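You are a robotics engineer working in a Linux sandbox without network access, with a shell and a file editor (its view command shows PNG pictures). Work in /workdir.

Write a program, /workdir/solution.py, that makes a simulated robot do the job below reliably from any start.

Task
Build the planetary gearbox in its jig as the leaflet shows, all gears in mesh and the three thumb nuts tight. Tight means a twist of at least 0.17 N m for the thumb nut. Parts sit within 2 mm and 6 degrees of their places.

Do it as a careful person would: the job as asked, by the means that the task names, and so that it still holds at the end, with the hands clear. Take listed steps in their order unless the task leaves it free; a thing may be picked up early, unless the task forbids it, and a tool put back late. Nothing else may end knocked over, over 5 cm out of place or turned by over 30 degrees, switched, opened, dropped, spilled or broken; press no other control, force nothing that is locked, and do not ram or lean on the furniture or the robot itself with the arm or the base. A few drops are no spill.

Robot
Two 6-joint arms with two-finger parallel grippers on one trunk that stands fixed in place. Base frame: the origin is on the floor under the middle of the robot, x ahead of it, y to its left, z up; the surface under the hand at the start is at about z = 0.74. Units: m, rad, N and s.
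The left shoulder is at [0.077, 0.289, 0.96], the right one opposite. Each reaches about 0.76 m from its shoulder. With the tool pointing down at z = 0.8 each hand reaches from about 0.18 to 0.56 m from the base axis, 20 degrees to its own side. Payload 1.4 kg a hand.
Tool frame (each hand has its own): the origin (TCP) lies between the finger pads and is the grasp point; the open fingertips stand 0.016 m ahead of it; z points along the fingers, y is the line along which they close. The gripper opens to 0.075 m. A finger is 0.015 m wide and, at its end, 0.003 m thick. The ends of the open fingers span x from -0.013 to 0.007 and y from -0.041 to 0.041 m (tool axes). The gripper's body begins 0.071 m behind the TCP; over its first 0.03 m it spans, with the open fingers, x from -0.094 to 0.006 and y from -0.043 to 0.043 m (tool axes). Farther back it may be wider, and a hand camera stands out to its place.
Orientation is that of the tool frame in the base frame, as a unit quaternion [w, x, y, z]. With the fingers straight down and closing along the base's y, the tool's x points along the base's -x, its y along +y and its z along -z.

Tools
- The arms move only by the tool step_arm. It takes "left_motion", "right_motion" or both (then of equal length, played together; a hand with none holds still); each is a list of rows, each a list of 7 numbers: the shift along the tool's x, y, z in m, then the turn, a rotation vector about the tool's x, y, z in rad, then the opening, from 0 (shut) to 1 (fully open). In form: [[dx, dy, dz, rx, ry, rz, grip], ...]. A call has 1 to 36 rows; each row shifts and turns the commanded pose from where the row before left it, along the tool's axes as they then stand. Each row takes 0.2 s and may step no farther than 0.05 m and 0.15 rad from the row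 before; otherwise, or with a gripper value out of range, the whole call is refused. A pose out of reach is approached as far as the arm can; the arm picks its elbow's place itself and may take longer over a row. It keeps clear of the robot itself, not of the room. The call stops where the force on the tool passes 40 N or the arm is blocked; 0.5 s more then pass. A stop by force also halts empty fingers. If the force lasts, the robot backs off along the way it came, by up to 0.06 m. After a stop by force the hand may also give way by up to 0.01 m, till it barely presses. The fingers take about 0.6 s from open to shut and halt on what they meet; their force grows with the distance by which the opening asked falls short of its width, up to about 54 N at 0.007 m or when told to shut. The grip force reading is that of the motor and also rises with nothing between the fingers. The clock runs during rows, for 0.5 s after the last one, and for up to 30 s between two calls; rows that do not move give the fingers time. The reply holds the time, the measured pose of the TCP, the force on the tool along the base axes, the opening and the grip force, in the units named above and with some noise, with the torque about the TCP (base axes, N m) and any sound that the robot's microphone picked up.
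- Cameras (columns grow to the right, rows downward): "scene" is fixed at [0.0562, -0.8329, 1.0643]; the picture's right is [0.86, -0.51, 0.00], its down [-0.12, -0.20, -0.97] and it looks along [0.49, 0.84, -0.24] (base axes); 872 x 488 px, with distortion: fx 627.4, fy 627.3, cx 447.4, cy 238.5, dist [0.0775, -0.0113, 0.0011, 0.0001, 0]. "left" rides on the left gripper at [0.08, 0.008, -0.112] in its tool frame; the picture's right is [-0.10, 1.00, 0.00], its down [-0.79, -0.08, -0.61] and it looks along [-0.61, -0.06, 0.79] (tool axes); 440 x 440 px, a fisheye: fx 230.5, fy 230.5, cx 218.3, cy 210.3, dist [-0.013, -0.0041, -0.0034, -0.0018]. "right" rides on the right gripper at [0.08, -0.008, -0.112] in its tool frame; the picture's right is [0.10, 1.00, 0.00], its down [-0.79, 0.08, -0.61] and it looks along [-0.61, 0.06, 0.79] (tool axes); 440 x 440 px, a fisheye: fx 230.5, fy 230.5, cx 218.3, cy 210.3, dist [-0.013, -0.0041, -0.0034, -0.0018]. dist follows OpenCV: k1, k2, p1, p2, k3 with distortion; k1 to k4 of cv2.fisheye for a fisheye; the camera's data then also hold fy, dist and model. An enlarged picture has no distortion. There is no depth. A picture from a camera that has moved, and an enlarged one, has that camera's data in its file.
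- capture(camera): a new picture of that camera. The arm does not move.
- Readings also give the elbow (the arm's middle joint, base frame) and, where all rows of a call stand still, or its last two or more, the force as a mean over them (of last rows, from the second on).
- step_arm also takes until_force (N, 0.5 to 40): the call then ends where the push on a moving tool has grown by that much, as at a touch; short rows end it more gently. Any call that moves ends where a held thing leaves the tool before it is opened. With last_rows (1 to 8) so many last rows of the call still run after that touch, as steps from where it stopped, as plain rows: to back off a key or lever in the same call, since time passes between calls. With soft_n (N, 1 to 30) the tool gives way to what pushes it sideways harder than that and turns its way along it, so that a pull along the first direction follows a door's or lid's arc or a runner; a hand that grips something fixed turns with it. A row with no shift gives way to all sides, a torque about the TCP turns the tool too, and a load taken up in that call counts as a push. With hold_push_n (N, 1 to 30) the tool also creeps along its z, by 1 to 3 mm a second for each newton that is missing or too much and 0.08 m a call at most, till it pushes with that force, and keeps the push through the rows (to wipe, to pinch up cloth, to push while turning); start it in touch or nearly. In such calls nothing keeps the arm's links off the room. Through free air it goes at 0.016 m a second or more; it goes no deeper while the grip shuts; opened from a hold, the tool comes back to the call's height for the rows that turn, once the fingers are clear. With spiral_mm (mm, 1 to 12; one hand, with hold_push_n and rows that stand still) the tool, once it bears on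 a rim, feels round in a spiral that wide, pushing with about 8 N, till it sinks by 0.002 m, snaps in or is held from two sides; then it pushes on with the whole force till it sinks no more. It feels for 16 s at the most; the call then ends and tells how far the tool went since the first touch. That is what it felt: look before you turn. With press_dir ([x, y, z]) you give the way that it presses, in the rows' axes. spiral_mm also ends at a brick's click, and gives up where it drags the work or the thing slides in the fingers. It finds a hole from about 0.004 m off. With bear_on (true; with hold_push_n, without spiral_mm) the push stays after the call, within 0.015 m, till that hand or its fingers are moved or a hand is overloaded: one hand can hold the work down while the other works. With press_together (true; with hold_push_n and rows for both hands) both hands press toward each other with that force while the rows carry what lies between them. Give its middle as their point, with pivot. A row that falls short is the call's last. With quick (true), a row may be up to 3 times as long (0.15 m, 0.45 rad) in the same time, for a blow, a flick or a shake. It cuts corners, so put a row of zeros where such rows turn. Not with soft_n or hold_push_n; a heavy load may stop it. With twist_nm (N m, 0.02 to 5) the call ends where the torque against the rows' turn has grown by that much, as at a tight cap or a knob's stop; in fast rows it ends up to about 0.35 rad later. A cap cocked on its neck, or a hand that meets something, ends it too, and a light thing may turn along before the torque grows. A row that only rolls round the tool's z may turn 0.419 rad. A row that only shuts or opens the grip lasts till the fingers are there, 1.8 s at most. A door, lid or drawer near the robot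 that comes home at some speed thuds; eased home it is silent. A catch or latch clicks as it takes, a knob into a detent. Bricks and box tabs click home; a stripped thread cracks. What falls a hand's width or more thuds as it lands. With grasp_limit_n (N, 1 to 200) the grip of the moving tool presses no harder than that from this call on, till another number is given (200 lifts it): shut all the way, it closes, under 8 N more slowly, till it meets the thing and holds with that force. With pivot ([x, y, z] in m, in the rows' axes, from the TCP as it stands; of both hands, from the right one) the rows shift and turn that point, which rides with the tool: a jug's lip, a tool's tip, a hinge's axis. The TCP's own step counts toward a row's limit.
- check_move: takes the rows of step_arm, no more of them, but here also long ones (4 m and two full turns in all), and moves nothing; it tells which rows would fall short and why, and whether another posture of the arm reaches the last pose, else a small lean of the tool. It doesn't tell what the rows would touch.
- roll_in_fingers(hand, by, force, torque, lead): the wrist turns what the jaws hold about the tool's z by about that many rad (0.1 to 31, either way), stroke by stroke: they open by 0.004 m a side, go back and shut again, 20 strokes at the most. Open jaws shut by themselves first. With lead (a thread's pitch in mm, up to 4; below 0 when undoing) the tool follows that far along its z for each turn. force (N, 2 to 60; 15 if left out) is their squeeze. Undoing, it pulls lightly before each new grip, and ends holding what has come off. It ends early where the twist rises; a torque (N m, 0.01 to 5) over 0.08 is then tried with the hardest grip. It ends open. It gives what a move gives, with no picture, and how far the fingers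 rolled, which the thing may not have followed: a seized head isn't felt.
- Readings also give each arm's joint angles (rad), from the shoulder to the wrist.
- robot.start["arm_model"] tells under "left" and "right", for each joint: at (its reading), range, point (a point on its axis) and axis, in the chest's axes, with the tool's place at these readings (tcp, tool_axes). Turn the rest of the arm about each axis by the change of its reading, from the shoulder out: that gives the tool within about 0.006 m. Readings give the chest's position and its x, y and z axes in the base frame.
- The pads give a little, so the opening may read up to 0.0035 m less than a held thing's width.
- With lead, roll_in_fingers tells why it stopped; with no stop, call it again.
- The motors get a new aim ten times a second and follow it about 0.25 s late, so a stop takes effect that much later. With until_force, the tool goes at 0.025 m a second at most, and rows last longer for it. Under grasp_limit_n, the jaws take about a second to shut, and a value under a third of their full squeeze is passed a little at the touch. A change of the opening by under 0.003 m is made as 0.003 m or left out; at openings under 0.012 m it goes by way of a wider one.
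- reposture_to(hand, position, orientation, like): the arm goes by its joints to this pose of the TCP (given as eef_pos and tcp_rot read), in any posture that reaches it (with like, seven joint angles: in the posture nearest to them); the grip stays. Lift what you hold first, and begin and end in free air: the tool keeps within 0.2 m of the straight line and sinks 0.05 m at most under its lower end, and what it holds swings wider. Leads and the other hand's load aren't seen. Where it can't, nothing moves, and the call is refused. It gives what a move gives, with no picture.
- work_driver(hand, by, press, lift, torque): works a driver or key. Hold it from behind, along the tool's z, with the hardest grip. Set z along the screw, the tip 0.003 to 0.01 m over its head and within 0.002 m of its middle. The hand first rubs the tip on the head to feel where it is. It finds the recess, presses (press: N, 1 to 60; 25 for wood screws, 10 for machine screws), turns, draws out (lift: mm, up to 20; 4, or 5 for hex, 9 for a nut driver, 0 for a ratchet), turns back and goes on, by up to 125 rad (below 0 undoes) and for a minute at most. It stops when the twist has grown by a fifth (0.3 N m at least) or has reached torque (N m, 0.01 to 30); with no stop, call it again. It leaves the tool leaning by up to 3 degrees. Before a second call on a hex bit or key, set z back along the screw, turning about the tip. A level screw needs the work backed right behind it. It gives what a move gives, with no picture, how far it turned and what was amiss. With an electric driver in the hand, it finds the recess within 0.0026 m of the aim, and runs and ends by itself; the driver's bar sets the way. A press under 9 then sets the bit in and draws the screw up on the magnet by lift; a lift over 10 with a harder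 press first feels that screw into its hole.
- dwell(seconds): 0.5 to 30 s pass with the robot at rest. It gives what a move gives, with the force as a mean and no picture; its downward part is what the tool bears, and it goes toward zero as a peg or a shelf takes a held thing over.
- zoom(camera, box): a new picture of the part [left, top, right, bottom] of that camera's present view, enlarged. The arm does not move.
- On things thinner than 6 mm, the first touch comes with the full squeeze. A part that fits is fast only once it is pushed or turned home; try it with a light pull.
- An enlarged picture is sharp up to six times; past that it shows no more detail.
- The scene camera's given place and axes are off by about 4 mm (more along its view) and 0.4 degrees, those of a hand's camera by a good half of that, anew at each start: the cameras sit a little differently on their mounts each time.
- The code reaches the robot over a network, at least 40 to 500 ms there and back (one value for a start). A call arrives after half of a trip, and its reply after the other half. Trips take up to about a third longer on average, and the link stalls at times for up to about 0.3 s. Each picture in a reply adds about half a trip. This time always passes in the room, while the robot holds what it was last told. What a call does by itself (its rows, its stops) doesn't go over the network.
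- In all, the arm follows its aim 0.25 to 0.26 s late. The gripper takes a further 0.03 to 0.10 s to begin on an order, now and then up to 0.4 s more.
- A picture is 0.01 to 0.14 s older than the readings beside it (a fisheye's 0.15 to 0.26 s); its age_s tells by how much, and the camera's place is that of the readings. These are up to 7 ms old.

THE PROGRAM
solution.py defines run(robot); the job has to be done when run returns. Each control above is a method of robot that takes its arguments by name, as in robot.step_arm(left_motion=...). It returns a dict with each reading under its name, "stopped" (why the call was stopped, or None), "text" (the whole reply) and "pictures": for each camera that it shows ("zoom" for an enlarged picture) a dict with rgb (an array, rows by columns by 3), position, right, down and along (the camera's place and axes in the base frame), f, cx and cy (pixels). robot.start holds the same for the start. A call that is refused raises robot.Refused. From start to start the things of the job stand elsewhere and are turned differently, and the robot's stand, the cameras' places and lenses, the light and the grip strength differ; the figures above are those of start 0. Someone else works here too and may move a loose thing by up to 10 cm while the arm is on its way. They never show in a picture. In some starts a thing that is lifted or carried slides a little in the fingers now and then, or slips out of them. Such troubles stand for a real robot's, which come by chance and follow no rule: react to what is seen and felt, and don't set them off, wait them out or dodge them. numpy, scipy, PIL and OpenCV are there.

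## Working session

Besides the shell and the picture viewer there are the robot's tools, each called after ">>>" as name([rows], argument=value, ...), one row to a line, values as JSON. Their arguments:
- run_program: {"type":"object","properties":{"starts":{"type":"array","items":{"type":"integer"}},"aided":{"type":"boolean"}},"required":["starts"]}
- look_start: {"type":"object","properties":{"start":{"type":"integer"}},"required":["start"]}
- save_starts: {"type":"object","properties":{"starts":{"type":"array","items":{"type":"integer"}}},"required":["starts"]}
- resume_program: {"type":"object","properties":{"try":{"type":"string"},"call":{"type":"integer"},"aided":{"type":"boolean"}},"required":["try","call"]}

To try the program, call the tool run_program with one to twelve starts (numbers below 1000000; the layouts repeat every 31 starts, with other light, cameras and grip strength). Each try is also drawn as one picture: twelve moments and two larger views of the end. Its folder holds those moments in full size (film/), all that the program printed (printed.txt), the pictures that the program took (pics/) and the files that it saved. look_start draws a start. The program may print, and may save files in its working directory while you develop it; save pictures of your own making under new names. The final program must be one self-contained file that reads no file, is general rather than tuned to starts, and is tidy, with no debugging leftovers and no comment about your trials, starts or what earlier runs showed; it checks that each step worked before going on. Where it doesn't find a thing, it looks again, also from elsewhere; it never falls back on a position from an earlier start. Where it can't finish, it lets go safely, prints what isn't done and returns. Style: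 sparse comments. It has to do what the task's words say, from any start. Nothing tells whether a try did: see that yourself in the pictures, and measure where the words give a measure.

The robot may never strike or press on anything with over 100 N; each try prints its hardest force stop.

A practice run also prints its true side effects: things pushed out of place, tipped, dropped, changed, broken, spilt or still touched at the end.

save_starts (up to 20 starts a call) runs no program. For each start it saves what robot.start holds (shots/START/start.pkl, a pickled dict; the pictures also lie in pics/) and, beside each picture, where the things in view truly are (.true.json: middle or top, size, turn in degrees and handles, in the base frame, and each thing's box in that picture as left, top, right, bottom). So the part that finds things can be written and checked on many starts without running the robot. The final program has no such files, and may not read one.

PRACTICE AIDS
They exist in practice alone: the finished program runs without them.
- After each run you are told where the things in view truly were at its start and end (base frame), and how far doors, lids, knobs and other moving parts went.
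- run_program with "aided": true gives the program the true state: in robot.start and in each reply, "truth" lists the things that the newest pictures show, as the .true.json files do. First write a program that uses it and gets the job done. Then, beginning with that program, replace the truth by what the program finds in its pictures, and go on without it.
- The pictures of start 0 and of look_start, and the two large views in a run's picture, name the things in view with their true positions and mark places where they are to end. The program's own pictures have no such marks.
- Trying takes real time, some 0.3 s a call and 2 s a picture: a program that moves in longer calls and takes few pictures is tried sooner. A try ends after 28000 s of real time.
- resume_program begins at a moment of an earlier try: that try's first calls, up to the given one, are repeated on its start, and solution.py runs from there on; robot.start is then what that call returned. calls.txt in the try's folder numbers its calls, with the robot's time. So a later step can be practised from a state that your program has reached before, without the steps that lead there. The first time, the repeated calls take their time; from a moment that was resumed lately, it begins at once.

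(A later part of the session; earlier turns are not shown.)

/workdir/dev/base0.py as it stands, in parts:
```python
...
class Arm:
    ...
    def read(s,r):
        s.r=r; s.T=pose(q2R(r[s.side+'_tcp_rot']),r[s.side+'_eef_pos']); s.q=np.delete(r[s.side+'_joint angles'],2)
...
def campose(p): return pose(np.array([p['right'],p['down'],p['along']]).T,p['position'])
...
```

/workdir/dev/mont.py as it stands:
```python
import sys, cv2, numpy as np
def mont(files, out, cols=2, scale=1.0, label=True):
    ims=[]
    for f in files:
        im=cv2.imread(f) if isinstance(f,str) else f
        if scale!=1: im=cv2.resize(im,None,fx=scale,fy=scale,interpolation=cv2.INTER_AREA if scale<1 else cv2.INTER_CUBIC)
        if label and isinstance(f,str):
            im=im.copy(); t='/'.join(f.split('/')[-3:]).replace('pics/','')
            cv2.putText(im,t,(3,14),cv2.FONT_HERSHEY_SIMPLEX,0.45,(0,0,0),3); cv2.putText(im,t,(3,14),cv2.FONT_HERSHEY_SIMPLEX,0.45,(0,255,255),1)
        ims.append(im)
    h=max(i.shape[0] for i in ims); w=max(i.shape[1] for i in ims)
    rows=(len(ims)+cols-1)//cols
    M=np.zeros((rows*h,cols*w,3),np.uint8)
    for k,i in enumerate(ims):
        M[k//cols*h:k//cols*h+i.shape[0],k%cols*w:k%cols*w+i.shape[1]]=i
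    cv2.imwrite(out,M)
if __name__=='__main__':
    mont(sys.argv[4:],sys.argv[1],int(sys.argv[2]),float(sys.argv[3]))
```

>>> run_program(starts=[0,2,10,14], aided=true)

```text
start 0: the program ran to its end; ended at 192 s after 220 calls; force stops 0; side effects: none; picture: runs/006_start0/film.png
truly, at the start (base frame, m): output bearing middle [0.363, -0.307, 0.758], turned -96.0 degrees; output carrier middle [0.615, -0.1, 0.772], turned 86.0 degrees; middle carrier middle [0.48, -0.227, 0.77], turned -110.0 degrees; middle sun gear middle [0.373, 0.047, 0.768], turned 140.0 degrees; input sun gear middle [0.388, -0.019, 0.77], turned 109.0 degrees; planet gear middle [0.445, 0.346, 0.746], turned -27.0 degrees; planet gear middle [0.505, 0.306, 0.76], turned 88.0 degrees; planet gear middle [0.397, 0.248, 0.76], turned 176.0 degrees; planet gear middle [0.384, 0.31, 0.76], turned 31.0 degrees; planet gear middle [0.454, 0.265, 0.76], turned 156.0 degrees; planet gear middle [0.435, 0.132, 0.76], turned 73.0 degrees; ring gear middle [0.61, 0.285, 0.764], turned 135.0 degrees; ring gear middle [0.556, 0.119, 0.764], turned -94.0 degrees; gearbox spider middle [0.563, -0.308, 0.767], turned -82.0 degrees; hand crank middle [0.409, -0.158, 0.768], turned 48.0 degrees; thumb nut middle [0.369, -0.39, 0.75], turned 114.0 degrees
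truly, at the end (base frame, m): output bearing middle [0.363, -0.307, 0.758], turned -96.0 degrees; output carrier middle [0.615, -0.1, 0.772], turned 86.0 degrees; middle carrier middle [0.48, -0.227, 0.77], turned -110.0 degrees; middle sun gear middle [0.373, 0.047, 0.768], turned 140.0 degrees; input sun gear middle [0.388, -0.019, 0.77], turned 109.0 degrees; planet gear middle [0.445, 0.346, 0.746], turned -27.0 degrees; planet gear middle [0.505, 0.306, 0.76], turned 88.0 degrees; planet gear middle [0.397, 0.248, 0.76], turned 176.0 degrees; planet gear middle [0.384, 0.31, 0.76], turned 31.0 degrees; planet gear middle [0.454, 0.265, 0.76], turned 156.0 degrees; planet gear middle [0.435, 0.132, 0.76], turned 73.0 degrees; ring gear middle [0.61, 0.285, 0.764], turned 135.0 degrees; ring gear middle [0.556, 0.119, 0.764], turned -94.0 degrees; gearbox spider middle [0.563, -0.308, 0.767], turned -82.0 degrees; hand crank middle [0.409, -0.158, 0.768], turned 48.0 degrees; thumb nut middle [0.369, -0.39, 0.75], turned 114.0 degrees
[{'name': 'output bearing', 'centre': [0.363, -0.307, 0.758], 'size': [0.028, 0.028, 0.008], 'yaw': -96.0, 'tilt': 0, 'foot_top_z': [0.754, 0.762]}, {'name': 'output carrier', 'centre': [0.615, -0.1, 0.772], 'size': [0.056, 0.049, 0.036], 'yaw': 86.0, 'tilt': 0, 'foot_top_z': [0.754, 0.79]}, {'name': 'middle carrier', 'centre': [0.48, -0.227, 0.77], 'size': [0.056, 0.049, 0.016], 'yaw': -110.0, 'tilt': 0, 'foot_top_z': [0.762, 0.778]}, {'name': 'middle sun gear', 'centre': [0.373, 0.047, 0.768], 'size': [0.027, 0.027, 0.028], 'yaw': 140.0, 'tilt': 0, 'foot_top_z': [0.754, 0.782]}, {'name': 'input sun gear', 'centre': [0.388, -0.019, 0.77], 'size': [0.027, 0.027, 0.032], 'yaw': 109.0, 'tilt': 0, 'foot_top_z': [0.754, 0.786]}, {'name':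 'planet gear', 'centre': [0.445, 0.346, 0.746], 'size': [0.027, 0.027, 0.012], 'yaw': -27.0, 'tilt': 0, 'foot_top_z': [0.74, 0.752]}, {'name': 'planet gear', 'centre': [0.505, 0.306, 0.76], 'size': [0.027, 0.027, 0.012], 'yaw': 88.0, 'tilt': 0, 'foot_top_z': [0.754, 0.766]}, {'name': 'planet gear', 'centre': [0.397, 0.248, 0.76], 'size': [0.027, 0.027, 0.012], 'yaw': 176.0, 'tilt': 0, 'foot_top_z': [0.754, 0.766]}, {'name': 'planet gear', 'centre': [0.384, 0.31, 0.76], 'size': [0.027, 0.027, 0.012], 'yaw': 31.0, 'tilt': 0, 'foot_top_z': [0.754, 0.766]}, {'name': 'planet gear', 'centre': [0.454, 0.265, 0.76], 'size': [0.027, 0.027, 0.012], 'yaw': 156.0, 'tilt': 0, 'foot_top_z': [0.754, 0.766]}, {'name': 'planet gear', 'centre': [0.435, 0.132, 0.76], 'size': [0.027, 0.027, 0.012], 'yaw': 73.0, 'tilt': 0, 'foot_top_z': [0.754, 0.766]}, {'name': 'ring gear', 'centre': [0.61, 0.285, 0.764], 'size': [0.106, 0.104, 0.019], 'yaw': 135.0, 'tilt': 15, 'foot_top_z': [0.737, 0.791]}, {'name': 'ring gear', 'centre': [0.556, 0.119, 0.764], 'size': [0.106, 0.104, 0.019], 'yaw': -94.0, 'tilt': 0, 'foot_top_z': [0.754, 0.773]}, {'name': 'gearbox spider', 'centre': [0.563, -0.308, 0.767], 'size': [0.106, 0.094, 0.006], 'yaw': -82.0, 'tilt': 0, 'foot_top_z': [0.764, 0.77]}, {'name': 'hand crank', 'centre': [0.409, -0.158, 0.768], 'size': [0.046, 0.021, 0.029], 'yaw': 48.0, 'tilt': 0, 'foot_top_z': [0.754, 0.783]}, {'name': 'thumb nut', 'centre': [0.369, -0.39, 0.75], 'size': [0.025, 0.025, 0.014], 'yaw': 114.0, 'tilt': 38, 'foot_top_z': [0.735, 0.765]}]

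start 2: the program ran to its end; ended at 218 s after 220 calls; force stops 0; side effects: none; picture: runs/006_start2/film.png
truly, at the start (base frame, m): output bearing middle [0.407, -0.267, 0.758], turned 76.0 degrees; output carrier middle [0.518, -0.129, 0.774], turned -78.0 degrees; middle carrier middle [0.43, -0.177, 0.77], turned -110.0 degrees; middle sun gear middle [0.271, -0.074, 0.75], turned 121.0 degrees; input sun gear middle [0.408, -0.38, 0.751], turned 130.0 degrees; planet gear middle [0.294, 0.256, 0.753], turned 105.0 degrees; planet gear middle [0.356, 0.185, 0.76], turned -103.0 degrees; planet gear middle [0.307, 0.124, 0.76], turned -95.0 degrees; planet gear middle [0.353, 0.266, 0.76], turned -83.0 degrees; planet gear middle [0.4, 0.269, 0.76], turned -103.0 degrees; planet gear middle [0.345, 0.365, 0.76], turned 123.0 degrees; ring gear middle [0.505, 0.331, 0.764], turned -129.0 degrees; ring gear middle [0.506, 0.169, 0.764], turned -94.0 degrees; gearbox spider middle [0.513, -0.258, 0.767], turned -82.0 degrees; hand crank middle [0.304, 0.002, 0.768], turned -55.0 degrees; thumb nut middle [0.322, -0.211, 0.761], turned 3.0 degrees
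truly, at the end (base frame, m): output bearing middle [0.407, -0.267, 0.758], turned 76.0 degrees; output carrier middle [0.518, -0.129, 0.774], turned -78.0 degrees; middle carrier middle [0.43, -0.177, 0.77], turned -110.0 degrees; middle sun gear middle [0.271, -0.074, 0.75], turned 121.0 degrees; input sun gear middle [0.408, -0.38, 0.751], turned 130.0 degrees; planet gear middle [0.294, 0.256, 0.753], turned 105.0 degrees; planet gear middle [0.356, 0.185, 0.76], turned -103.0 degrees; planet gear middle [0.307, 0.124, 0.76], turned -95.0 degrees; planet gear middle [0.353, 0.266, 0.76], turned -83.0 degrees; planet gear middle [0.4, 0.269, 0.76], turned -103.0 degrees; planet gear middle [0.345, 0.365, 0.76], turned 123.0 degrees; ring gear middle [0.505, 0.331, 0.764], turned -129.0 degrees; ring gear middle [0.506, 0.169, 0.764], turned -94.0 degrees; gearbox spider middle [0.513, -0.258, 0.767], turned -82.0 degrees; hand crank middle [0.304, 0.002, 0.768], turned -55.0 degrees; thumb nut middle [0.322, -0.211, 0.761], turned 3.0 degrees
[{'name': 'output bearing', 'centre': [0.407, -0.267, 0.758], 'size': [0.028, 0.028, 0.008], 'yaw': 76.0, 'tilt': 0, 'foot_top_z': [0.754, 0.762]}, {'name': 'output carrier', 'centre': [0.518, -0.129, 0.774], 'size': [0.056, 0.049, 0.036], 'yaw': -78.0, 'tilt': 0, 'foot_top_z': [0.756, 0.792]}, {'name': 'middle carrier', 'centre': [0.43, -0.177, 0.77], 'size': [0.056, 0.049, 0.016], 'yaw': -110.0, 'tilt': 0, 'foot_top_z': [0.762, 0.778]}, {'name': 'middle sun gear', 'centre': [0.271, -0.074, 0.75], 'size': [0.027, 0.027, 0.028], 'yaw': 121.0, 'tilt': 125, 'foot_top_z': [0.726, 0.773]}, {'name': 'input sun gear', 'centre': [0.408, -0.38, 0.751], 'size': [0.027, 0.027, 0.032], 'yaw': 130.0, 'tilt': 112, 'foot_top_z': [0.729, 0.772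]}, {'name': 'planet gear', 'centre': [0.294, 0.256, 0.753], 'size': [0.027, 0.027, 0.012], 'yaw': 105.0, 'tilt': 43, 'foot_top_z': [0.737, 0.769]}, {'name': 'planet gear', 'centre': [0.356, 0.185, 0.76], 'size': [0.027, 0.027, 0.012], 'yaw': -103.0, 'tilt': 0, 'foot_top_z': [0.754, 0.766]}, {'name': 'planet gear', 'centre': [0.307, 0.124, 0.76], 'size': [0.027, 0.027, 0.012], 'yaw': -95.0, 'tilt': 0, 'foot_top_z': [0.754, 0.766]}, {'name': 'planet gear', 'centre': [0.353, 0.266, 0.76], 'size': [0.027, 0.027, 0.012], 'yaw': -83.0, 'tilt': 0, 'foot_top_z': [0.754, 0.766]}, {'name': 'planet gear', 'centre': [0.4, 0.269, 0.76], 'size': [0.027, 0.027, 0.012], 'yaw': -103.0, 'tilt': 0, 'foot_top_z': [0.754, 0.766]}, {'name': 'planet gear', 'centre': [0.345, 0.365, 0.76], 'size': [0.027, 0.027, 0.012], 'yaw': 123.0, 'tilt': 0, 'foot_top_z': [0.754, 0.766]}, {'name': 'ring gear', 'centre': [0.505, 0.331, 0.764], 'size': [0.106, 0.104, 0.019], 'yaw': -129.0, 'tilt': 0, 'foot_top_z': [0.754, 0.773]}, {'name': 'ring gear', 'centre': [0.506, 0.169, 0.764], 'size': [0.106, 0.104, 0.019], 'yaw': -94.0, 'tilt': 0, 'foot_top_z': [0.754, 0.773]}, {'name': 'gearbox spider', 'centre': [0.513, -0.258, 0.767], 'size': [0.106, 0.094, 0.006], 'yaw': -82.0, 'tilt': 0, 'foot_top_z': [0.764, 0.77]}, {'name': 'hand crank', 'centre': [0.304, 0.002, 0.768], 'size': [0.046, 0.021, 0.029], 'yaw': -55.0, 'tilt': 0, 'foot_top_z': [0.754, 0.783]}, {'name': 'thumb nut', 'centre': [0.322, -0.211, 0.761], 'size': [0.025, 0.025, 0.014], 'yaw': 3.0, 'tilt': 0, 'foot_top_z': [0.754, 0.768]}]

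start 10: the program ran to its end; ended at 151 s after 220 calls; force stops 0; side effects: none; picture: runs/006_start10/film.png
truly, at the start (base frame, m): output bearing middle [0.52, 0.044, 0.758], turned -167.0 degrees; output carrier middle [0.651, -0.227, 0.773], turned 68.0 degrees; middle carrier middle [0.53, -0.277, 0.77], turned -110.0 degrees; middle sun gear middle [0.418, -0.31, 0.768], turned 122.0 degrees; input sun gear middle [0.501, -0.208, 0.77], turned -87.0 degrees; planet gear middle [0.509, 0.23, 0.76], turned -55.0 degrees; planet gear middle [0.498, 0.158, 0.76], turned -79.0 degrees; planet gear middle [0.572, 0.293, 0.746], turned -166.0 degrees; planet gear middle [0.443, 0.221, 0.76], turned 18.0 degrees; planet gear middle [0.397, 0.139, 0.753], turned -100.0 degrees; planet gear middle [0.428, -0.038, 0.76], turned 10.0 degrees; ring gear middle [0.606, 0.206, 0.764], turned -84.0 degrees; ring gear middle [0.606, 0.069, 0.764], turned -94.0 degrees; gearbox spider middle [0.613, -0.358, 0.767], turned -82.0 degrees; hand crank middle [0.408, -0.184, 0.768], turned 26.0 degrees; thumb nut middle [0.426, -0.11, 0.761], turned 158.0 degrees
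truly, at the end (base frame, m): output bearing middle [0.52, 0.044, 0.758], turned -167.0 degrees; output carrier middle [0.651, -0.227, 0.773], turned 68.0 degrees; middle carrier middle [0.53, -0.277, 0.77], turned -110.0 degrees; middle sun gear middle [0.418, -0.31, 0.768], turned 122.0 degrees; input sun gear middle [0.501, -0.208, 0.77], turned -87.0 degrees; planet gear middle [0.509, 0.23, 0.76], turned -55.0 degrees; planet gear middle [0.498, 0.158, 0.76], turned -79.0 degrees; planet gear middle [0.572, 0.293, 0.746], turned -166.0 degrees; planet gear middle [0.443, 0.221, 0.76], turned 18.0 degrees; planet gear middle [0.397, 0.139, 0.753], turned -100.0 degrees; planet gear middle [0.428, -0.038, 0.76], turned 10.0 degrees; ring gear middle [0.606, 0.206, 0.764], turned -84.0 degrees; ring gear middle [0.606, 0.069, 0.764], turned -94.0 degrees; gearbox spider middle [0.613, -0.358, 0.767], turned -82.0 degrees; hand crank middle [0.408, -0.184, 0.768], turned 26.0 degrees; thumb nut middle [0.426, -0.11, 0.761], turned 158.0 degrees
[{'name': 'output bearing', 'centre': [0.52, 0.044, 0.758], 'size': [0.028, 0.028, 0.008], 'yaw': -167.0, 'tilt': 0, 'foot_top_z': [0.754, 0.762]}, {'name': 'output carrier', 'centre': [0.651, -0.227, 0.773], 'size': [0.056, 0.049, 0.036], 'yaw': 68.0, 'tilt': 56, 'foot_top_z': [0.742, 0.804]}, {'name': 'middle carrier', 'centre': [0.53, -0.277, 0.77], 'size': [0.056, 0.049, 0.016], 'yaw': -110.0, 'tilt': 0, 'foot_top_z': [0.762, 0.778]}, {'name': 'middle sun gear', 'centre': [0.418, -0.31, 0.768], 'size': [0.027, 0.027, 0.028], 'yaw': 122.0, 'tilt': 0, 'foot_top_z': [0.754, 0.782]}, {'name': 'input sun gear', 'centre': [0.501, -0.208, 0.77], 'size': [0.027, 0.027, 0.032], 'yaw': -87.0, 'tilt': 0, 'foot_top_z': [0.754, 0.786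]}, {'name': 'planet gear', 'centre': [0.509, 0.23, 0.76], 'size': [0.027, 0.027, 0.012], 'yaw': -55.0, 'tilt': 0, 'foot_top_z': [0.754, 0.766]}, {'name': 'planet gear', 'centre': [0.498, 0.158, 0.76], 'size': [0.027, 0.027, 0.012], 'yaw': -79.0, 'tilt': 0, 'foot_top_z': [0.754, 0.766]}, {'name': 'planet gear', 'centre': [0.572, 0.293, 0.746], 'size': [0.027, 0.027, 0.012], 'yaw': -166.0, 'tilt': 0, 'foot_top_z': [0.74, 0.752]}, {'name': 'planet gear', 'centre': [0.443, 0.221, 0.76], 'size': [0.027, 0.027, 0.012], 'yaw': 18.0, 'tilt': 0, 'foot_top_z': [0.754, 0.766]}, {'name': 'planet gear', 'centre': [0.397, 0.139, 0.753], 'size': [0.027, 0.027, 0.012], 'yaw': -100.0, 'tilt': 51, 'foot_top_z': [0.737, 0.77]}, {'name': 'planet gear', 'centre': [0.428, -0.038, 0.76], 'size': [0.027, 0.027, 0.012], 'yaw': 10.0, 'tilt': 0, 'foot_top_z': [0.754, 0.766]}, {'name': 'ring gear', 'centre': [0.606, 0.206, 0.764], 'size': [0.106, 0.104, 0.019], 'yaw': -84.0, 'tilt': 0, 'foot_top_z': [0.754, 0.773]}, {'name': 'ring gear', 'centre': [0.606, 0.069, 0.764], 'size': [0.106, 0.104, 0.019], 'yaw': -94.0, 'tilt': 0, 'foot_top_z': [0.754, 0.773]}, {'name': 'gearbox spider', 'centre': [0.613, -0.358, 0.767], 'size': [0.106, 0.094, 0.006], 'yaw': -82.0, 'tilt': 0, 'foot_top_z': [0.764, 0.77]}, {'name': 'hand crank', 'centre': [0.408, -0.184, 0.768], 'size': [0.046, 0.021, 0.029], 'yaw': 26.0, 'tilt': 0, 'foot_top_z': [0.754, 0.783]}, {'name': 'thumb nut', 'centre': [0.426, -0.11, 0.761], 'size': [0.025, 0.025, 0.014], 'yaw': 158.0, 'tilt': 0, 'foot_top_z': [0.754, 0.768]}]

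start 14: the program ran to its end; ended at 250 s after 220 calls; force stops 0; side effects: none; picture: runs/006_start14/film.png
truly, at the start (base frame, m): output bearing middle [0.448, -0.199, 0.758], turned 2.0 degrees; output carrier middle [0.57, -0.057, 0.773], turned 164.0 degrees; middle carrier middle [0.48, -0.127, 0.77], turned -110.0 degrees; middle sun gear middle [0.379, -0.003, 0.768], turned -161.0 degrees; input sun gear middle [0.518, -0.299, 0.756], turned 148.0 degrees; planet gear middle [0.467, 0.374, 0.76], turned 95.0 degrees; planet gear middle [0.376, 0.082, 0.76], turned -93.0 degrees; planet gear middle [0.46, 0.232, 0.76], turned 146.0 degrees; planet gear middle [0.416, 0.43, 0.753], turned 157.0 degrees; planet gear middle [0.37, 0.263, 0.76], turned -77.0 degrees; planet gear middle [0.391, 0.192, 0.76], turned -63.0 degrees; ring gear middle [0.592, 0.392, 0.764], turned 50.0 degrees; ring gear middle [0.556, 0.219, 0.764], turned -94.0 degrees; gearbox spider middle [0.563, -0.208, 0.767], turned -82.0 degrees; hand crank middle [0.402, -0.311, 0.754], turned 21.0 degrees; thumb nut middle [0.345, -0.218, 0.75], turned 75.0 degrees
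truly, at the end (base frame, m): output bearing middle [0.448, -0.199, 0.758], turned 2.0 degrees; output carrier middle [0.57, -0.057, 0.773], turned 164.0 degrees; middle carrier middle [0.48, -0.127, 0.77], turned -110.0 degrees; middle sun gear middle [0.379, -0.003, 0.768], turned -161.0 degrees; input sun gear middle [0.518, -0.299, 0.756], turned 148.0 degrees; planet gear middle [0.467, 0.374, 0.76], turned 95.0 degrees; planet gear middle [0.376, 0.082, 0.76], turned -93.0 degrees; planet gear middle [0.46, 0.232, 0.76], turned 146.0 degrees; planet gear middle [0.416, 0.43, 0.753], turned 157.0 degrees; planet gear middle [0.37, 0.263, 0.76], turned -77.0 degrees; planet gear middle [0.391, 0.192, 0.76], turned -63.0 degrees; ring gear middle [0.592, 0.392, 0.764], turned 50.0 degrees; ring gear middle [0.556, 0.219, 0.764], turned -94.0 degrees; gearbox spider middle [0.563, -0.208, 0.767], turned -82.0 degrees; hand crank middle [0.402, -0.311, 0.754], turned 21.0 degrees; thumb nut middle [0.345, -0.218, 0.75], turned 75.0 degrees
[{'name': 'output bearing', 'centre': [0.448, -0.199, 0.758], 'size': [0.028, 0.028, 0.008], 'yaw': 2.0, 'tilt': 0, 'foot_top_z': [0.754, 0.762]}, {'name': 'output carrier', 'centre': [0.57, -0.057, 0.773], 'size': [0.056, 0.049, 0.036], 'yaw': 164.0, 'tilt': 4, 'foot_top_z': [0.753, 0.793]}, {'name': 'middle carrier', 'centre': [0.48, -0.127, 0.77], 'size': [0.056, 0.049, 0.016], 'yaw': -110.0, 'tilt': 0, 'foot_top_z': [0.762, 0.778]}, {'name': 'middle sun gear', 'centre': [0.379, -0.003, 0.768], 'size': [0.027, 0.027, 0.028], 'yaw': -161.0, 'tilt': 0, 'foot_top_z': [0.754, 0.782]}, {'name': 'input sun gear', 'centre': [0.518, -0.299, 0.756], 'size': [0.027, 0.027, 0.032], 'yaw': 148.0, 'tilt': 0, 'foot_top_z': [0.74, 0.772]}, {'name':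 'planet gear', 'centre': [0.467, 0.374, 0.76], 'size': [0.027, 0.027, 0.012], 'yaw': 95.0, 'tilt': 0, 'foot_top_z': [0.754, 0.766]}, {'name': 'planet gear', 'centre': [0.376, 0.082, 0.76], 'size': [0.027, 0.027, 0.012], 'yaw': -93.0, 'tilt': 0, 'foot_top_z': [0.754, 0.766]}, {'name': 'planet gear', 'centre': [0.46, 0.232, 0.76], 'size': [0.027, 0.027, 0.012], 'yaw': 146.0, 'tilt': 0, 'foot_top_z': [0.754, 0.766]}, {'name': 'planet gear', 'centre': [0.416, 0.43, 0.753], 'size': [0.027, 0.027, 0.012], 'yaw': 157.0, 'tilt': 43, 'foot_top_z': [0.736, 0.77]}, {'name': 'planet gear', 'centre': [0.37, 0.263, 0.76], 'size': [0.027, 0.027, 0.012], 'yaw': -77.0, 'tilt': 0, 'foot_top_z': [0.754, 0.766]}, {'name': 'planet gear', 'centre': [0.391, 0.192, 0.76], 'size': [0.027, 0.027, 0.012], 'yaw': -63.0, 'tilt': 0, 'foot_top_z': [0.754, 0.766]}, {'name': 'ring gear', 'centre': [0.592, 0.392, 0.764], 'size': [0.106, 0.104, 0.019], 'yaw': 50.0, 'tilt': 0, 'foot_top_z': [0.754, 0.773]}, {'name': 'ring gear', 'centre': [0.556, 0.219, 0.764], 'size': [0.106, 0.104, 0.019], 'yaw': -94.0, 'tilt': 0, 'foot_top_z': [0.754, 0.773]}, {'name': 'gearbox spider', 'centre': [0.563, -0.208, 0.767], 'size': [0.106, 0.094, 0.006], 'yaw': -82.0, 'tilt': 0, 'foot_top_z': [0.764, 0.77]}, {'name': 'hand crank', 'centre': [0.402, -0.311, 0.754], 'size': [0.046, 0.021, 0.029], 'yaw': 21.0, 'tilt': 0, 'foot_top_z': [0.74, 0.769]}, {'name': 'thumb nut', 'centre': [0.345, -0.218, 0.75], 'size': [0.025, 0.025, 0.014], 'yaw': 75.0, 'tilt': 38, 'foot_top_z': [0.735, 0.765]}]
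```

```bash
cd /workdir; ls runs; df -h . | tail -1
```

```text
002_start1
004_start0
005_start0
006_start0
006_start10
006_start14
006_start2
/dev/vda        252G  2.0G   80G   3% /
```

```bash
cd /workdir && for s in 0 2 10 14; do ls -l --time-style=full-iso runs/006_start$s/pics | awk 'NR==2||NR==150{print $7}END{print $7}' | tr '\n' ' '; echo; done; python3 - <<'E'
import pickle,sys; sys.path.insert(0,'dev')
from mont import mont
L=pickle.load(open('runs/006_start0/log.pkl','rb'))['log']
mont([l['pic']['rgb'][:,:,::-1].copy() for l in L[1:25:2]],'dev/a.png',4,1.0)
E
```

```text
00:00:00.000000000 00:00:00.000000000 00:00:00.000000000 
00:00:00.000000000 00:00:00.000000000 00:00:00.000000000 
00:00:00.000000000 00:00:00.000000000 00:00:00.000000000 
00:00:00.000000000 00:00:00.000000000 00:00:00.000000000 
```

View /workdir/dev/a.png

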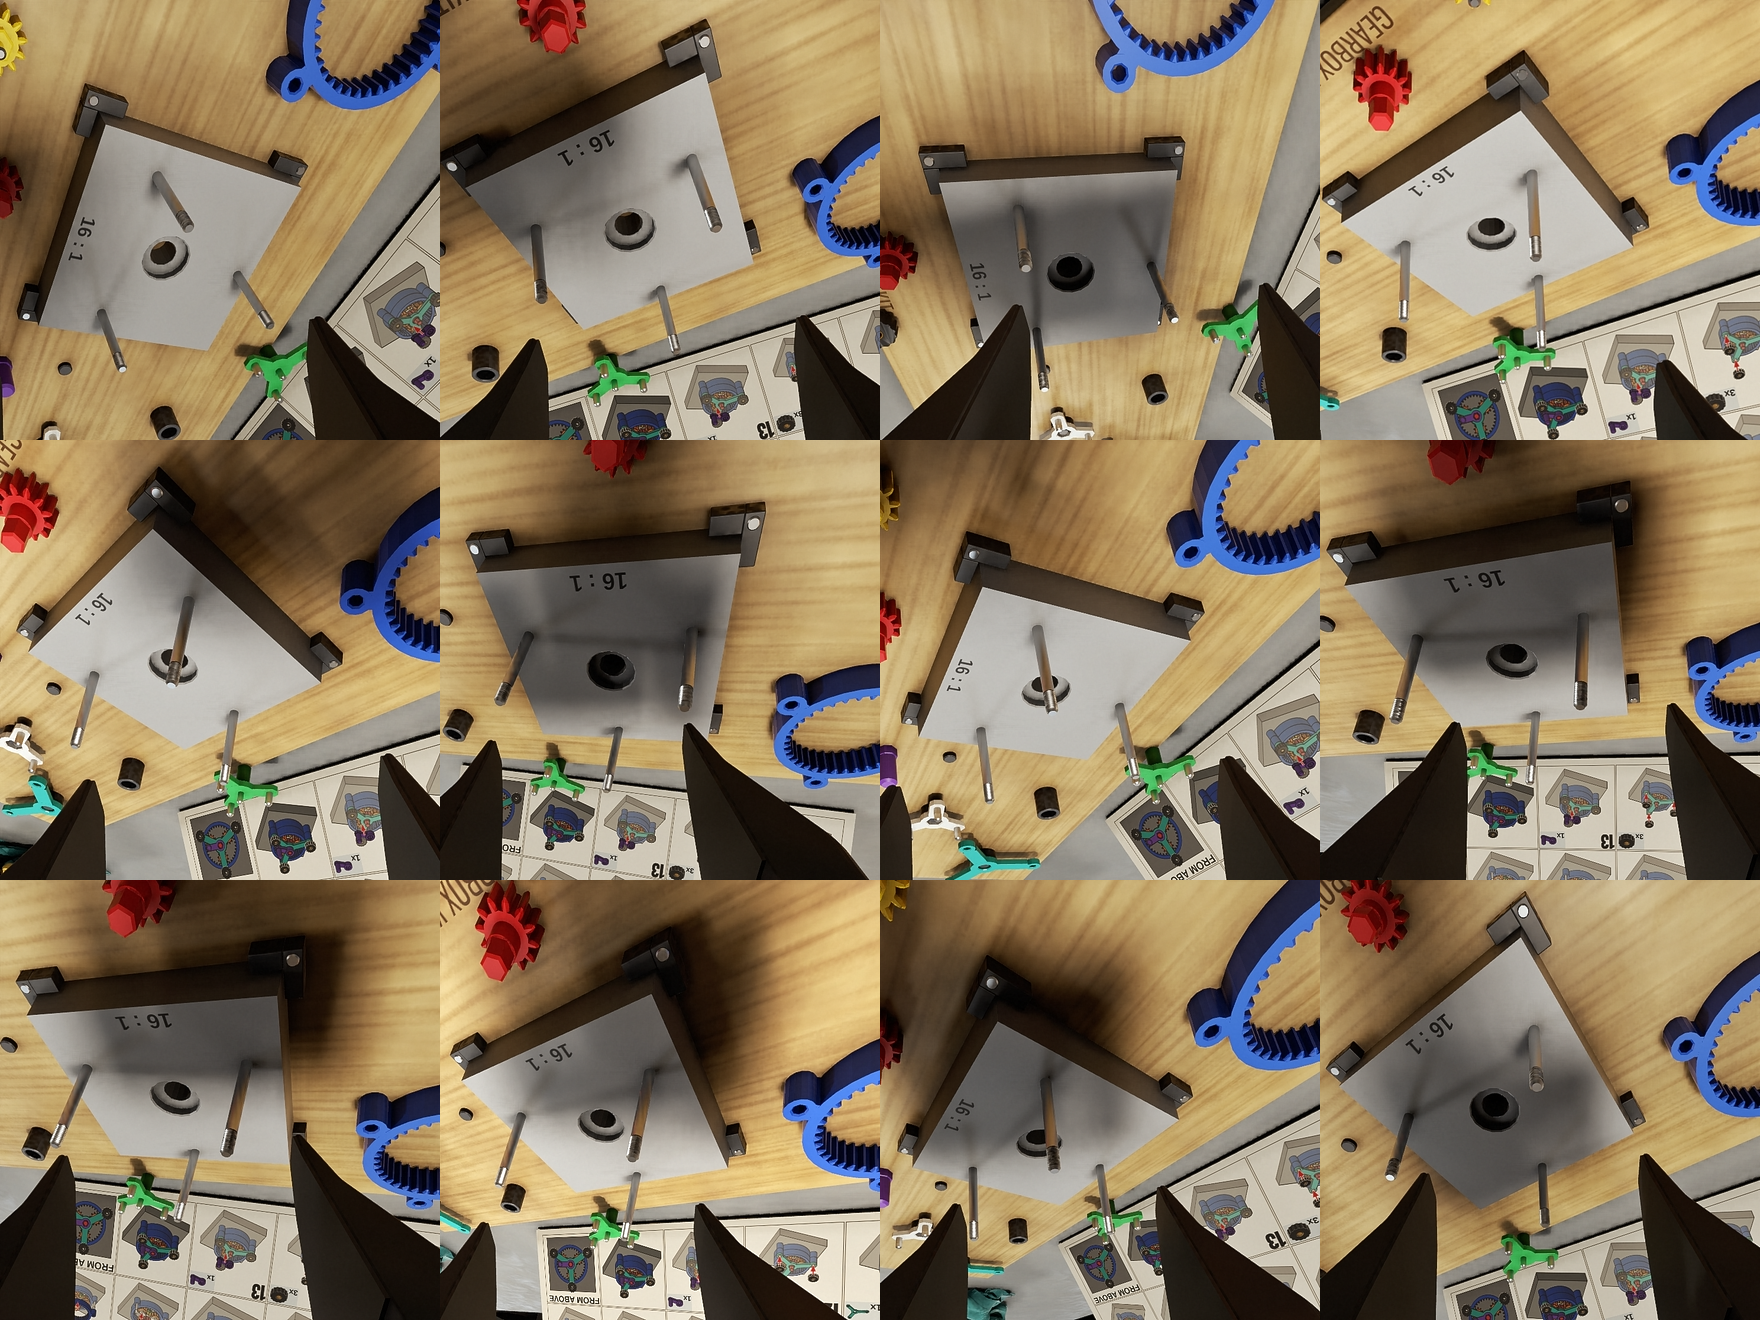

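```bash
cd /workdir && cat > src/a_geom.py <<'E'
"""Builds the two-stage planetary gearbox in its jig, guided by the hand cameras."""
import itertools

import cv2
import numpy as np
from scipy.spatial.transform import Rotation

MM = 1e-3
DEG = np.pi / 180
EX, EY, EZ = np.eye(3)


# ---------------------------------------------------------------- rigid motions

def rot(v):
    return cv2.Rodrigues(np.asarray(v, float))[0]


def rotvec(R):
    return Rotation.from_matrix(R).as_rotvec()


def pose(R=None, p=(0, 0, 0)):
    T = np.eye(4)
    if R is not None:
        T[:3, :3] = R
    T[:3, 3] = p
    return T


def inv(T):
    return pose(T[:3, :3].T, -T[:3, :3].T @ T[:3, 3])


def shift(x=0.0, y=0.0, z=0.0):
    return pose(None, (x, y, z))


def spin(angle):
    return pose(rot(EZ * angle))


def apply(T, points):
    return points @ T[:3, :3].T + T[:3, 3]


def moved(T, step):
    """T shifted by step[:3] and turned about its own origin by step[3:], in the outer axes."""
    return pose(rot(step[3:]) @ T[:3, :3], T[:3, 3] + step[:3])


def between(A, B):
    return np.r_[B[:3, 3] - A[:3, 3], rotvec(B[:3, :3] @ A[:3, :3].T)]


def norm(v):
    return float(np.linalg.norm(v))


def unit(v):
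    return v / np.maximum(np.linalg.norm(v, axis=-1, keepdims=True), 1e-12)


def wrap(angle, period=2 * np.pi):
    return (angle + period / 2) % period - period / 2


def tilt_of(T):
    return float(np.arccos(np.clip(T[2, 2], -1, 1)))


def yaw_of(T):
    return float(np.arctan2(T[1, 0] - T[0, 1], T[0, 0] + T[1, 1]))


def aligning(a, b):
    """The least rotation that takes direction a to b."""
    axis = np.cross(a, b)
    if norm(axis) < 1e-9:
        axis = np.cross(a, EX if abs(a[0]) < 0.9 else EY)
    return rot(unit(axis) * np.arctan2(norm(np.cross(a, b)), np.dot(a, b)))


def polar(radius, angle):
    return np.stack([radius * np.cos(angle), radius * np.sin(angle)], -1)

E
cat > src/b_mesh.py <<'E'

# ---------------------------------------------------------------- meshes

def circle(radius, n=24, at=(0, 0), phase=0.0):
    return polar(radius, phase + np.arange(n) * 2 * np.pi / n) + at


def along(outline, radius):
    """A circle with its corners on the same rays as those of the outline."""
    return unit(outline) * radius


def solid(*rings, skin='body'):
    """A closed surface through (outline, z) rings in mm: up the outside, down the inside."""
    return np.array([np.c_[o, np.full(len(o), z)] for o, z in rings]) * MM, skin


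def turned(profile, at=(0, 0), skin='body', n=24):
    return solid(*[(circle(r, n, at), z) for r, z in profile], skin=skin)


def slab(outline, z0, z1, skin='body'):
    outline = np.asarray(outline, float)
    middle = outline * 0 + outline.mean(0)
    return solid((middle, z0), (outline, z0), (outline, z1), (middle, z1), skin=skin)


def box(x0, x1, y0, y1, z0, z1, skin='body', turn=0.0):
    corners = np.array([(x0, y0), (x1, y0), (x1, y1), (x0, y1)], float)
    return slab(corners @ rot(EZ * turn)[:2, :2].T, z0, z1, skin)


class Mesh:
    def __init__(self, solids):
        points, quads, edges, sides, skins = [], [], [], [], []
        for rings, skin in solids:
            r, n = rings.shape[:2]
            i = np.arange(r * n).reshape(r, n)
            after, above = np.roll(i, -1, 1), np.roll(i, -1, 0)
            base = sum(map(len, points))
            points.append(rings.reshape(-1, 3))
            quads.append(base + np.stack([i, after, np.roll(after, -1, 0), above], -1).reshape(-1, 4))
            edges += [base + np.stack([i, other], -1).reshape(-1, 2) for other in (after, above)]
            sides += [base + np.stack([i, np.roll(i, 1, axis)], -1).reshape(-1, 2) for axis in (0, 1)]
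            skins += [skin] * (r * n)
        self.points, self.quads = np.vstack(points), np.vstack(quads)
        corners = self.points[self.quads]
        area = np.cross(corners[:, 2] - corners[:, 0], corners[:, 3] - corners[:, 1]) / 2
        self.areas = np.linalg.norm(area, axis=1)
        self.normals, self.middles = unit(area) * (self.areas > 1e-11)[:, None], corners.mean(1)
        self.coloured = np.array(skins) == 'body'
        self.skins = np.array(skins)
        edges, sides = np.vstack(edges), np.vstack(sides)
        bend = np.einsum('ij,ij->i', self.normals[sides[:, 0]], self.normals[sides[:, 1]])
        length = np.linalg.norm(self.points[edges[:, 0]] - self.points[edges[:, 1]], axis=1)
        keep = (length > 1e-5) & (bend < 0.9999) & (self.areas[sides] > 1e-11).all(1)
        self.edges, self.sides, self.sharp = edges[keep], sides[keep], bend[keep] < 0.85
        low, high = self.points.min(0), self.points.max(0)
        self.middle = (low + high) / 2
        self.radius = np.linalg.norm(self.points - self.middle, axis=1).max()

E
cat > src/d_view.py <<'E'

# ---------------------------------------------------------------- pictures and model fitting

NEAR = 0.02


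def ragged(counts):
    """For groups of the given sizes: each member's group and its place in it."""
    group = np.repeat(np.arange(len(counts)), counts)
    return group, np.arange(len(group)) - np.repeat(np.cumsum(counts) - counts, counts)


class View:
    """A picture without distortion, and the camera's pose T."""

    def __init__(self, rgb, f, cx, cy, T):
        self.rgb, self.f, self.centre, self.T = rgb, f, np.array([cx, cy], float), T
        self.h, self.w = rgb.shape[:2]
        self.soft = cv2.GaussianBlur(np.sqrt(rgb.astype(np.float32) + 12) * 16, (0, 0), 0.8)
        self.hiders = []

    def pixels(self, X):
        return X[..., :2] / np.maximum(X[..., 2:], 1e-4) * self.f + self.centre

    def project(self, P):
        return self.pixels(apply(inv(self.T), P))

    def ray(self, uv):
        uv = np.asarray(uv, float)
        return unit(np.concatenate([(uv - self.centre) / self.f, np.ones_like(uv[..., :1])], -1) @ self.T[:3, :3].T)

    def on_level(self, uv, z):
        d = self.ray(uv)
        return self.T[:3, 3] + d * (z - self.T[2, 3]) / d[..., 2:]

    def inside(self, uv, margin=0):
        return ((uv >= margin) & (uv <= np.array([self.w, self.h]) - 1 - margin)).all(-1)

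    def draw(self, mesh, T):
        """Depth and face number of a mesh at each pixel; inf and -1 where it is not."""
        M = inv(self.T) @ T
        X, normals = apply(M, mesh.points), mesh.normals @ M[:3, :3].T
        offset = np.einsum('ij,ij->i', normals, apply(M, mesh.middles))
        faces = np.flatnonzero((offset < -1e-7) & (X[mesh.quads, 2] > NEAR).all(1))
        uv = self.pixels(X)[mesh.quads[faces]]
        top = np.ceil(uv[..., 1].min(1).clip(0, self.h)).astype(int)
        bottom = np.ceil(uv[..., 1].max(1).clip(0, self.h)).astype(int)
        k, row = ragged(bottom - top)
        y = top[k] + row
        a, b = uv[k], np.roll(uv, -1, 1)[k]
        rise = b[..., 1] - a[..., 1]
        t = (y[:, None] - a[..., 1]) / np.where(rise == 0, 1e-12, rise)
        x = a[..., 0] + t * (b[..., 0] - a[..., 0])
        crossed = (t >= 0) & (t <= 1)
        left = np.ceil(np.where(crossed, x, 1e9).min(1).clip(0, self.w)).astype(int)
        right = np.ceil(np.where(crossed, x, -1e9).max(1).clip(0, self.w)).astype(int)
        face = faces[k]
        plane = normals[face] / offset[face, None]
        slope = plane[:, 0] / self.f
        first = slope * (left - self.centre[0]) + plane[:, 1] * (y - self.centre[1]) / self.f + plane[:, 2]
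        span, step = ragged(np.maximum(right - left, 0))
        nearness = np.minimum(first[span] + slope[span] * step, 1 / X[:, 2].clip(NEAR).min()).clip(0.1)
        packed = np.zeros(self.h * self.w, np.int64)
        np.maximum.at(packed, (y * self.w + left)[span] + step, ((nearness * 1e6).astype(np.int64) << 16) + face[span] + 1)
        packed = packed.reshape(self.h, self.w)
        return packed

    def cover(self, bodies):
        packed = np.zeros((self.h, self.w), np.int64)
        for mesh, T in bodies:
            uv = self.pixels(apply(inv(self.T) @ T, mesh.points))
            if (uv.max(0) > 0).all() and (uv.min(0) < (self.w, self.h)).all():
                np.maximum(packed, self.draw(mesh, T), out=packed)
        return packed


def depth_of(packed):
    return 1e6 / np.maximum(packed >> 16, 1).astype(np.float32)


def face_of(packed):
    return (packed & 0xFFFF) - 1


def edge_samples(view, mesh, T, cover, spacing):
    """Points on the visible edges of a mesh (own axes), their normals in the picture, and which are outline."""
    M = inv(view.T) @ T
    eye = inv(M)[:3, 3]
    front = np.einsum('ij,ij->i', mesh.normals, eye - mesh.middles) > 0
    f = front[mesh.sides]
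    use = (f[:, 0] != f[:, 1]) | (mesh.sharp & f[:, 0])
    ends = mesh.points[mesh.edges[use]]
    X = apply(M, ends)
    ahead = (X[..., 2] > NEAR).all(1)
    ends, uv = ends[ahead], view.pixels(X[ahead])
    run = uv[:, 1] - uv[:, 0]
    length = np.linalg.norm(run, axis=1)
    counts = np.where(length > 1.5, np.clip(np.round(length / spacing), 1, 150), 0).astype(int)
    k, place = ragged(counts)
    P = ends[k, 0] + ((place + 0.5) / counts[k])[:, None] * (ends[k, 1] - ends[k, 0])
    normal = unit(run[k][:, ::-1] * (1, -1))
    weight = np.minimum(length[k] / counts[k] / spacing, 1)
    X = apply(M, P)
    uv = view.pixels(X)
    ok = view.inside(uv, 4)
    P, normal, weight, z, uv = P[ok], normal[ok], weight[ok], X[ok, 2], uv[ok]
    own = view.draw(mesh, T)
    side = np.round(uv[:, None] + normal[:, None] * np.array([-1.2, 1.2])[:, None]).astype(int)
    beside = own[side[..., 1], side[..., 0]]
    depth, face = depth_of(beside), face_of(beside)
    slack = 0.3 * MM + 2.5 * z / view.f
    ok = depth.max(1) > z - slack
    ok &= (np.abs(depth - z[:, None]) < 3 * slack[:, None]).any(1) | (depth.min(1) > z)
    ok &= depth.min(1) > z - 4 * slack
    bend = np.einsum('ij,ij->i', mesh.normals[face[:, 0]], mesh.normals[face[:, 1]])
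    outline = (face < 0).any(1)
    ok &= (face >= 0).any(1)
    ok &= outline | (bend < 0.9) | (np.ptp(depth, axis=1) > 2 * slack) | (mesh.skins[face[:, 0]] != mesh.skins[face[:, 1]])
    if cover is not None:
        at = np.round(uv).astype(int)
        ok &= cover[at[:, 1], at[:, 0]] > z - slack
    normal[face[:, 0] < 0] *= -1
    return P[ok], normal[ok], weight[ok], outline[ok]


def edge_strength(view, uv, normal, reach):
    """How strong an edge crosses each normal, at steps of one pixel from -reach to reach."""
    steps = np.arange(-reach - 1, reach + 2, dtype=np.float32)
    line = (uv[:, None] + normal[:, None] * steps[:, None]).astype(np.float32)
    aside = (normal[:, None, ::-1] * (1, -1)).astype(np.float32)
    a, b, c = (cv2.remap(view.soft, line + aside * s, None, cv2.INTER_LINEAR, borderMode=cv2.BORDER_REPLICATE) for s in (-1, 0, 1))
    mean = (a + b + c) / 3
    across = np.linalg.norm(mean[:, 2:] - mean[:, :-2], axis=2)
    return np.maximum(across - 0.7 * np.linalg.norm(c - a, axis=2)[:, 1:-1], 0)


def edge_hits(strength, count=3):
    """The offsets and weights of the best few peaks along each normal."""
    reach = strength.shape[1] // 2
    a, b, c = strength[:, :-2], strength[:, 1:-1], strength[:, 2:]
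    steps = np.arange(-reach + 1, reach)
    merit = np.where((b >= a) & (b > c), b * b / (b * b + 14.0 ** 2), 0)
    best = np.argsort(-merit * (1 - 0.4 * (steps / reach) ** 2), axis=1)[:, :count]
    offset = steps + 0.5 * (a - c) / np.minimum(a - 2 * b + c, -1e-6)
    return np.take_along_axis(offset, best, 1), np.take_along_axis(merit, best, 1)


class Fit:
    def __init__(self, T, score, count, info):
        self.T, self.score, self.count, self.info = T, score, count, info


def fit(views, mesh, T, sigma, reaches=(10, 6, 3), covers=None, spacing=4.0, prior=None):
    """Refines the pose of a mesh by its edges. sigma is how far it may go, per axis (m, rad)."""
    prior = T if prior is None else prior
    stiff = np.diag(1 / np.square(sigma))
    covers = covers or [None] * len(views)
    score, count, info = 0.0, 0, stiff
    for reach in reaches:
        found = []
        for view, cover in zip(views, covers):
            P, normal, weight, _ = edge_samples(view, mesh, T, cover, spacing * (1.5 if reach > 4 else 1))
            if len(P) > 5:
                uv = view.project(apply(T, P))
                offsets, merit = edge_hits(edge_strength(view, uv, normal, reach + 1))
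                found.append((view, P, normal, weight, np.einsum('ij,ij->i', uv, normal)[:, None] + offsets, merit))
        if not found:
            return Fit(T, 0.0, 0, stiff * 0)
        for width in np.geomspace(reach * 0.6, max(reach * 0.2, 0.6), 5):
            info, pull, total, count = np.zeros((6, 6)), np.zeros(6), 0.0, 0.0
            for view, P, normal, weight, targets, merit in found:
                arm = P @ T[:3, :3].T
                X = apply(inv(view.T), arm + T[:3, 3])
                misses = targets - np.einsum('ij,ij->i', view.pixels(X), normal)[:, None]
                likely = merit * np.exp(-0.5 * (misses / width) ** 2)
                share = likely / (likely.sum(1, keepdims=True) + 0.15) * weight[:, None]
                grad = np.c_[normal, -np.einsum('ij,ij->i', normal, X[:, :2]) / X[:, 2]] * (view.f / X[:, 2:])
                grad = grad @ view.T[:3, :3].T
                J = np.c_[grad, np.cross(arm, grad)]
                info += (J.T * share.sum(1)) @ J
                pull += J.T @ (share * misses).sum(1)
                total += ((merit * np.exp(-0.5 * (misses / 0.9) ** 2)).max(1) * weight).sum()
                count += weight.sum()
            scale = 1 / (2 + 2 * width) ** 2
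            info *= scale
            T = moved(T, np.linalg.solve(info + stiff, pull * scale + stiff @ between(T, prior)))
            score = total / count
    return Fit(T, score, count, info)

E
cat > dev/vis.py <<'E'
import sys, pickle
sys.path.insert(0,'/workdir/dev')
from mont import mont
def load(*names):
    import glob
    src=''.join(open(f).read() for n in names for f in glob.glob(f'/workdir/src/{n}_*.py'))
    return compile(src,'src','exec')
def overlay(g,view,bodies,scale=2,cover=None,color=(255,0,255),crop=None):
    np,cv2=g['np'],g['cv2']
    im=cv2.resize(view.rgb[:,:,::-1],None,fx=scale,fy=scale,interpolation=cv2.INTER_CUBIC)
    for mesh,T in bodies:
        P,n,w,o=g['edge_samples'](view,mesh,T,cover,2.0)
        uv=(view.project(g['apply'](T,P))+0.5)*scale-0.5
        for u in np.round(uv).astype(int): im[u[1],u[0]]=color
    return im
E
cat > dev/t1.py <<'E'
from vis import *
exec(load('a','b','d'))
import base0
def base_mesh(W=130,H=20,R=47,SL=55,BR=14,BD=8,SR=3):
    sq=circle(1,48,phase=0); sq=sq/np.abs(sq).max(1,keepdims=True)*W/2
    S=[solid((circle(8,48),-H),(sq,-H),(sq,0),(circle(BR+1,48),0),(circle(BR,48),-1),(circle(BR,48),-BD),(circle(8,48),-BD))]
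    for k in range(3): S.append(turned([(0,0),(SR,0),(SR,SL-1),(SR-1,SL),(0,SL)],polar(R,k*120*DEG)))
    return Mesh(S)
def view_of(l):
    p=l['pic']; return View(p['rgb'],p['f'],p['cx'],p['cy'],base0.campose(p))
if __name__=='__main__':
    L=pickle.load(open('runs/006_start0/log.pkl','rb'))['log']
    m=base_mesh()
    import time
    ims=[]
    for l in L[1:13:2]+L[73:85:2]:
        v=view_of(l); T=shift(0.52,-0.017,0.774)
        t=time.time(); ims.append(overlay(globals(),v,[(m,T)],1)); print(time.time()-t)
    mont(ims,'dev/a.png',4,1.0)
E
python3 dev/t1.py
```

```text
0.005795478820800781
0.004234790802001953
0.003785848617553711
0.00507807731628418
0.0042455196380615234
0.003777027130126953
0.005097866058349609
0.004332780838012695
0.0036971569061279297
0.0044329166412353516
0.0035719871520996094
0.003977775573730469
```

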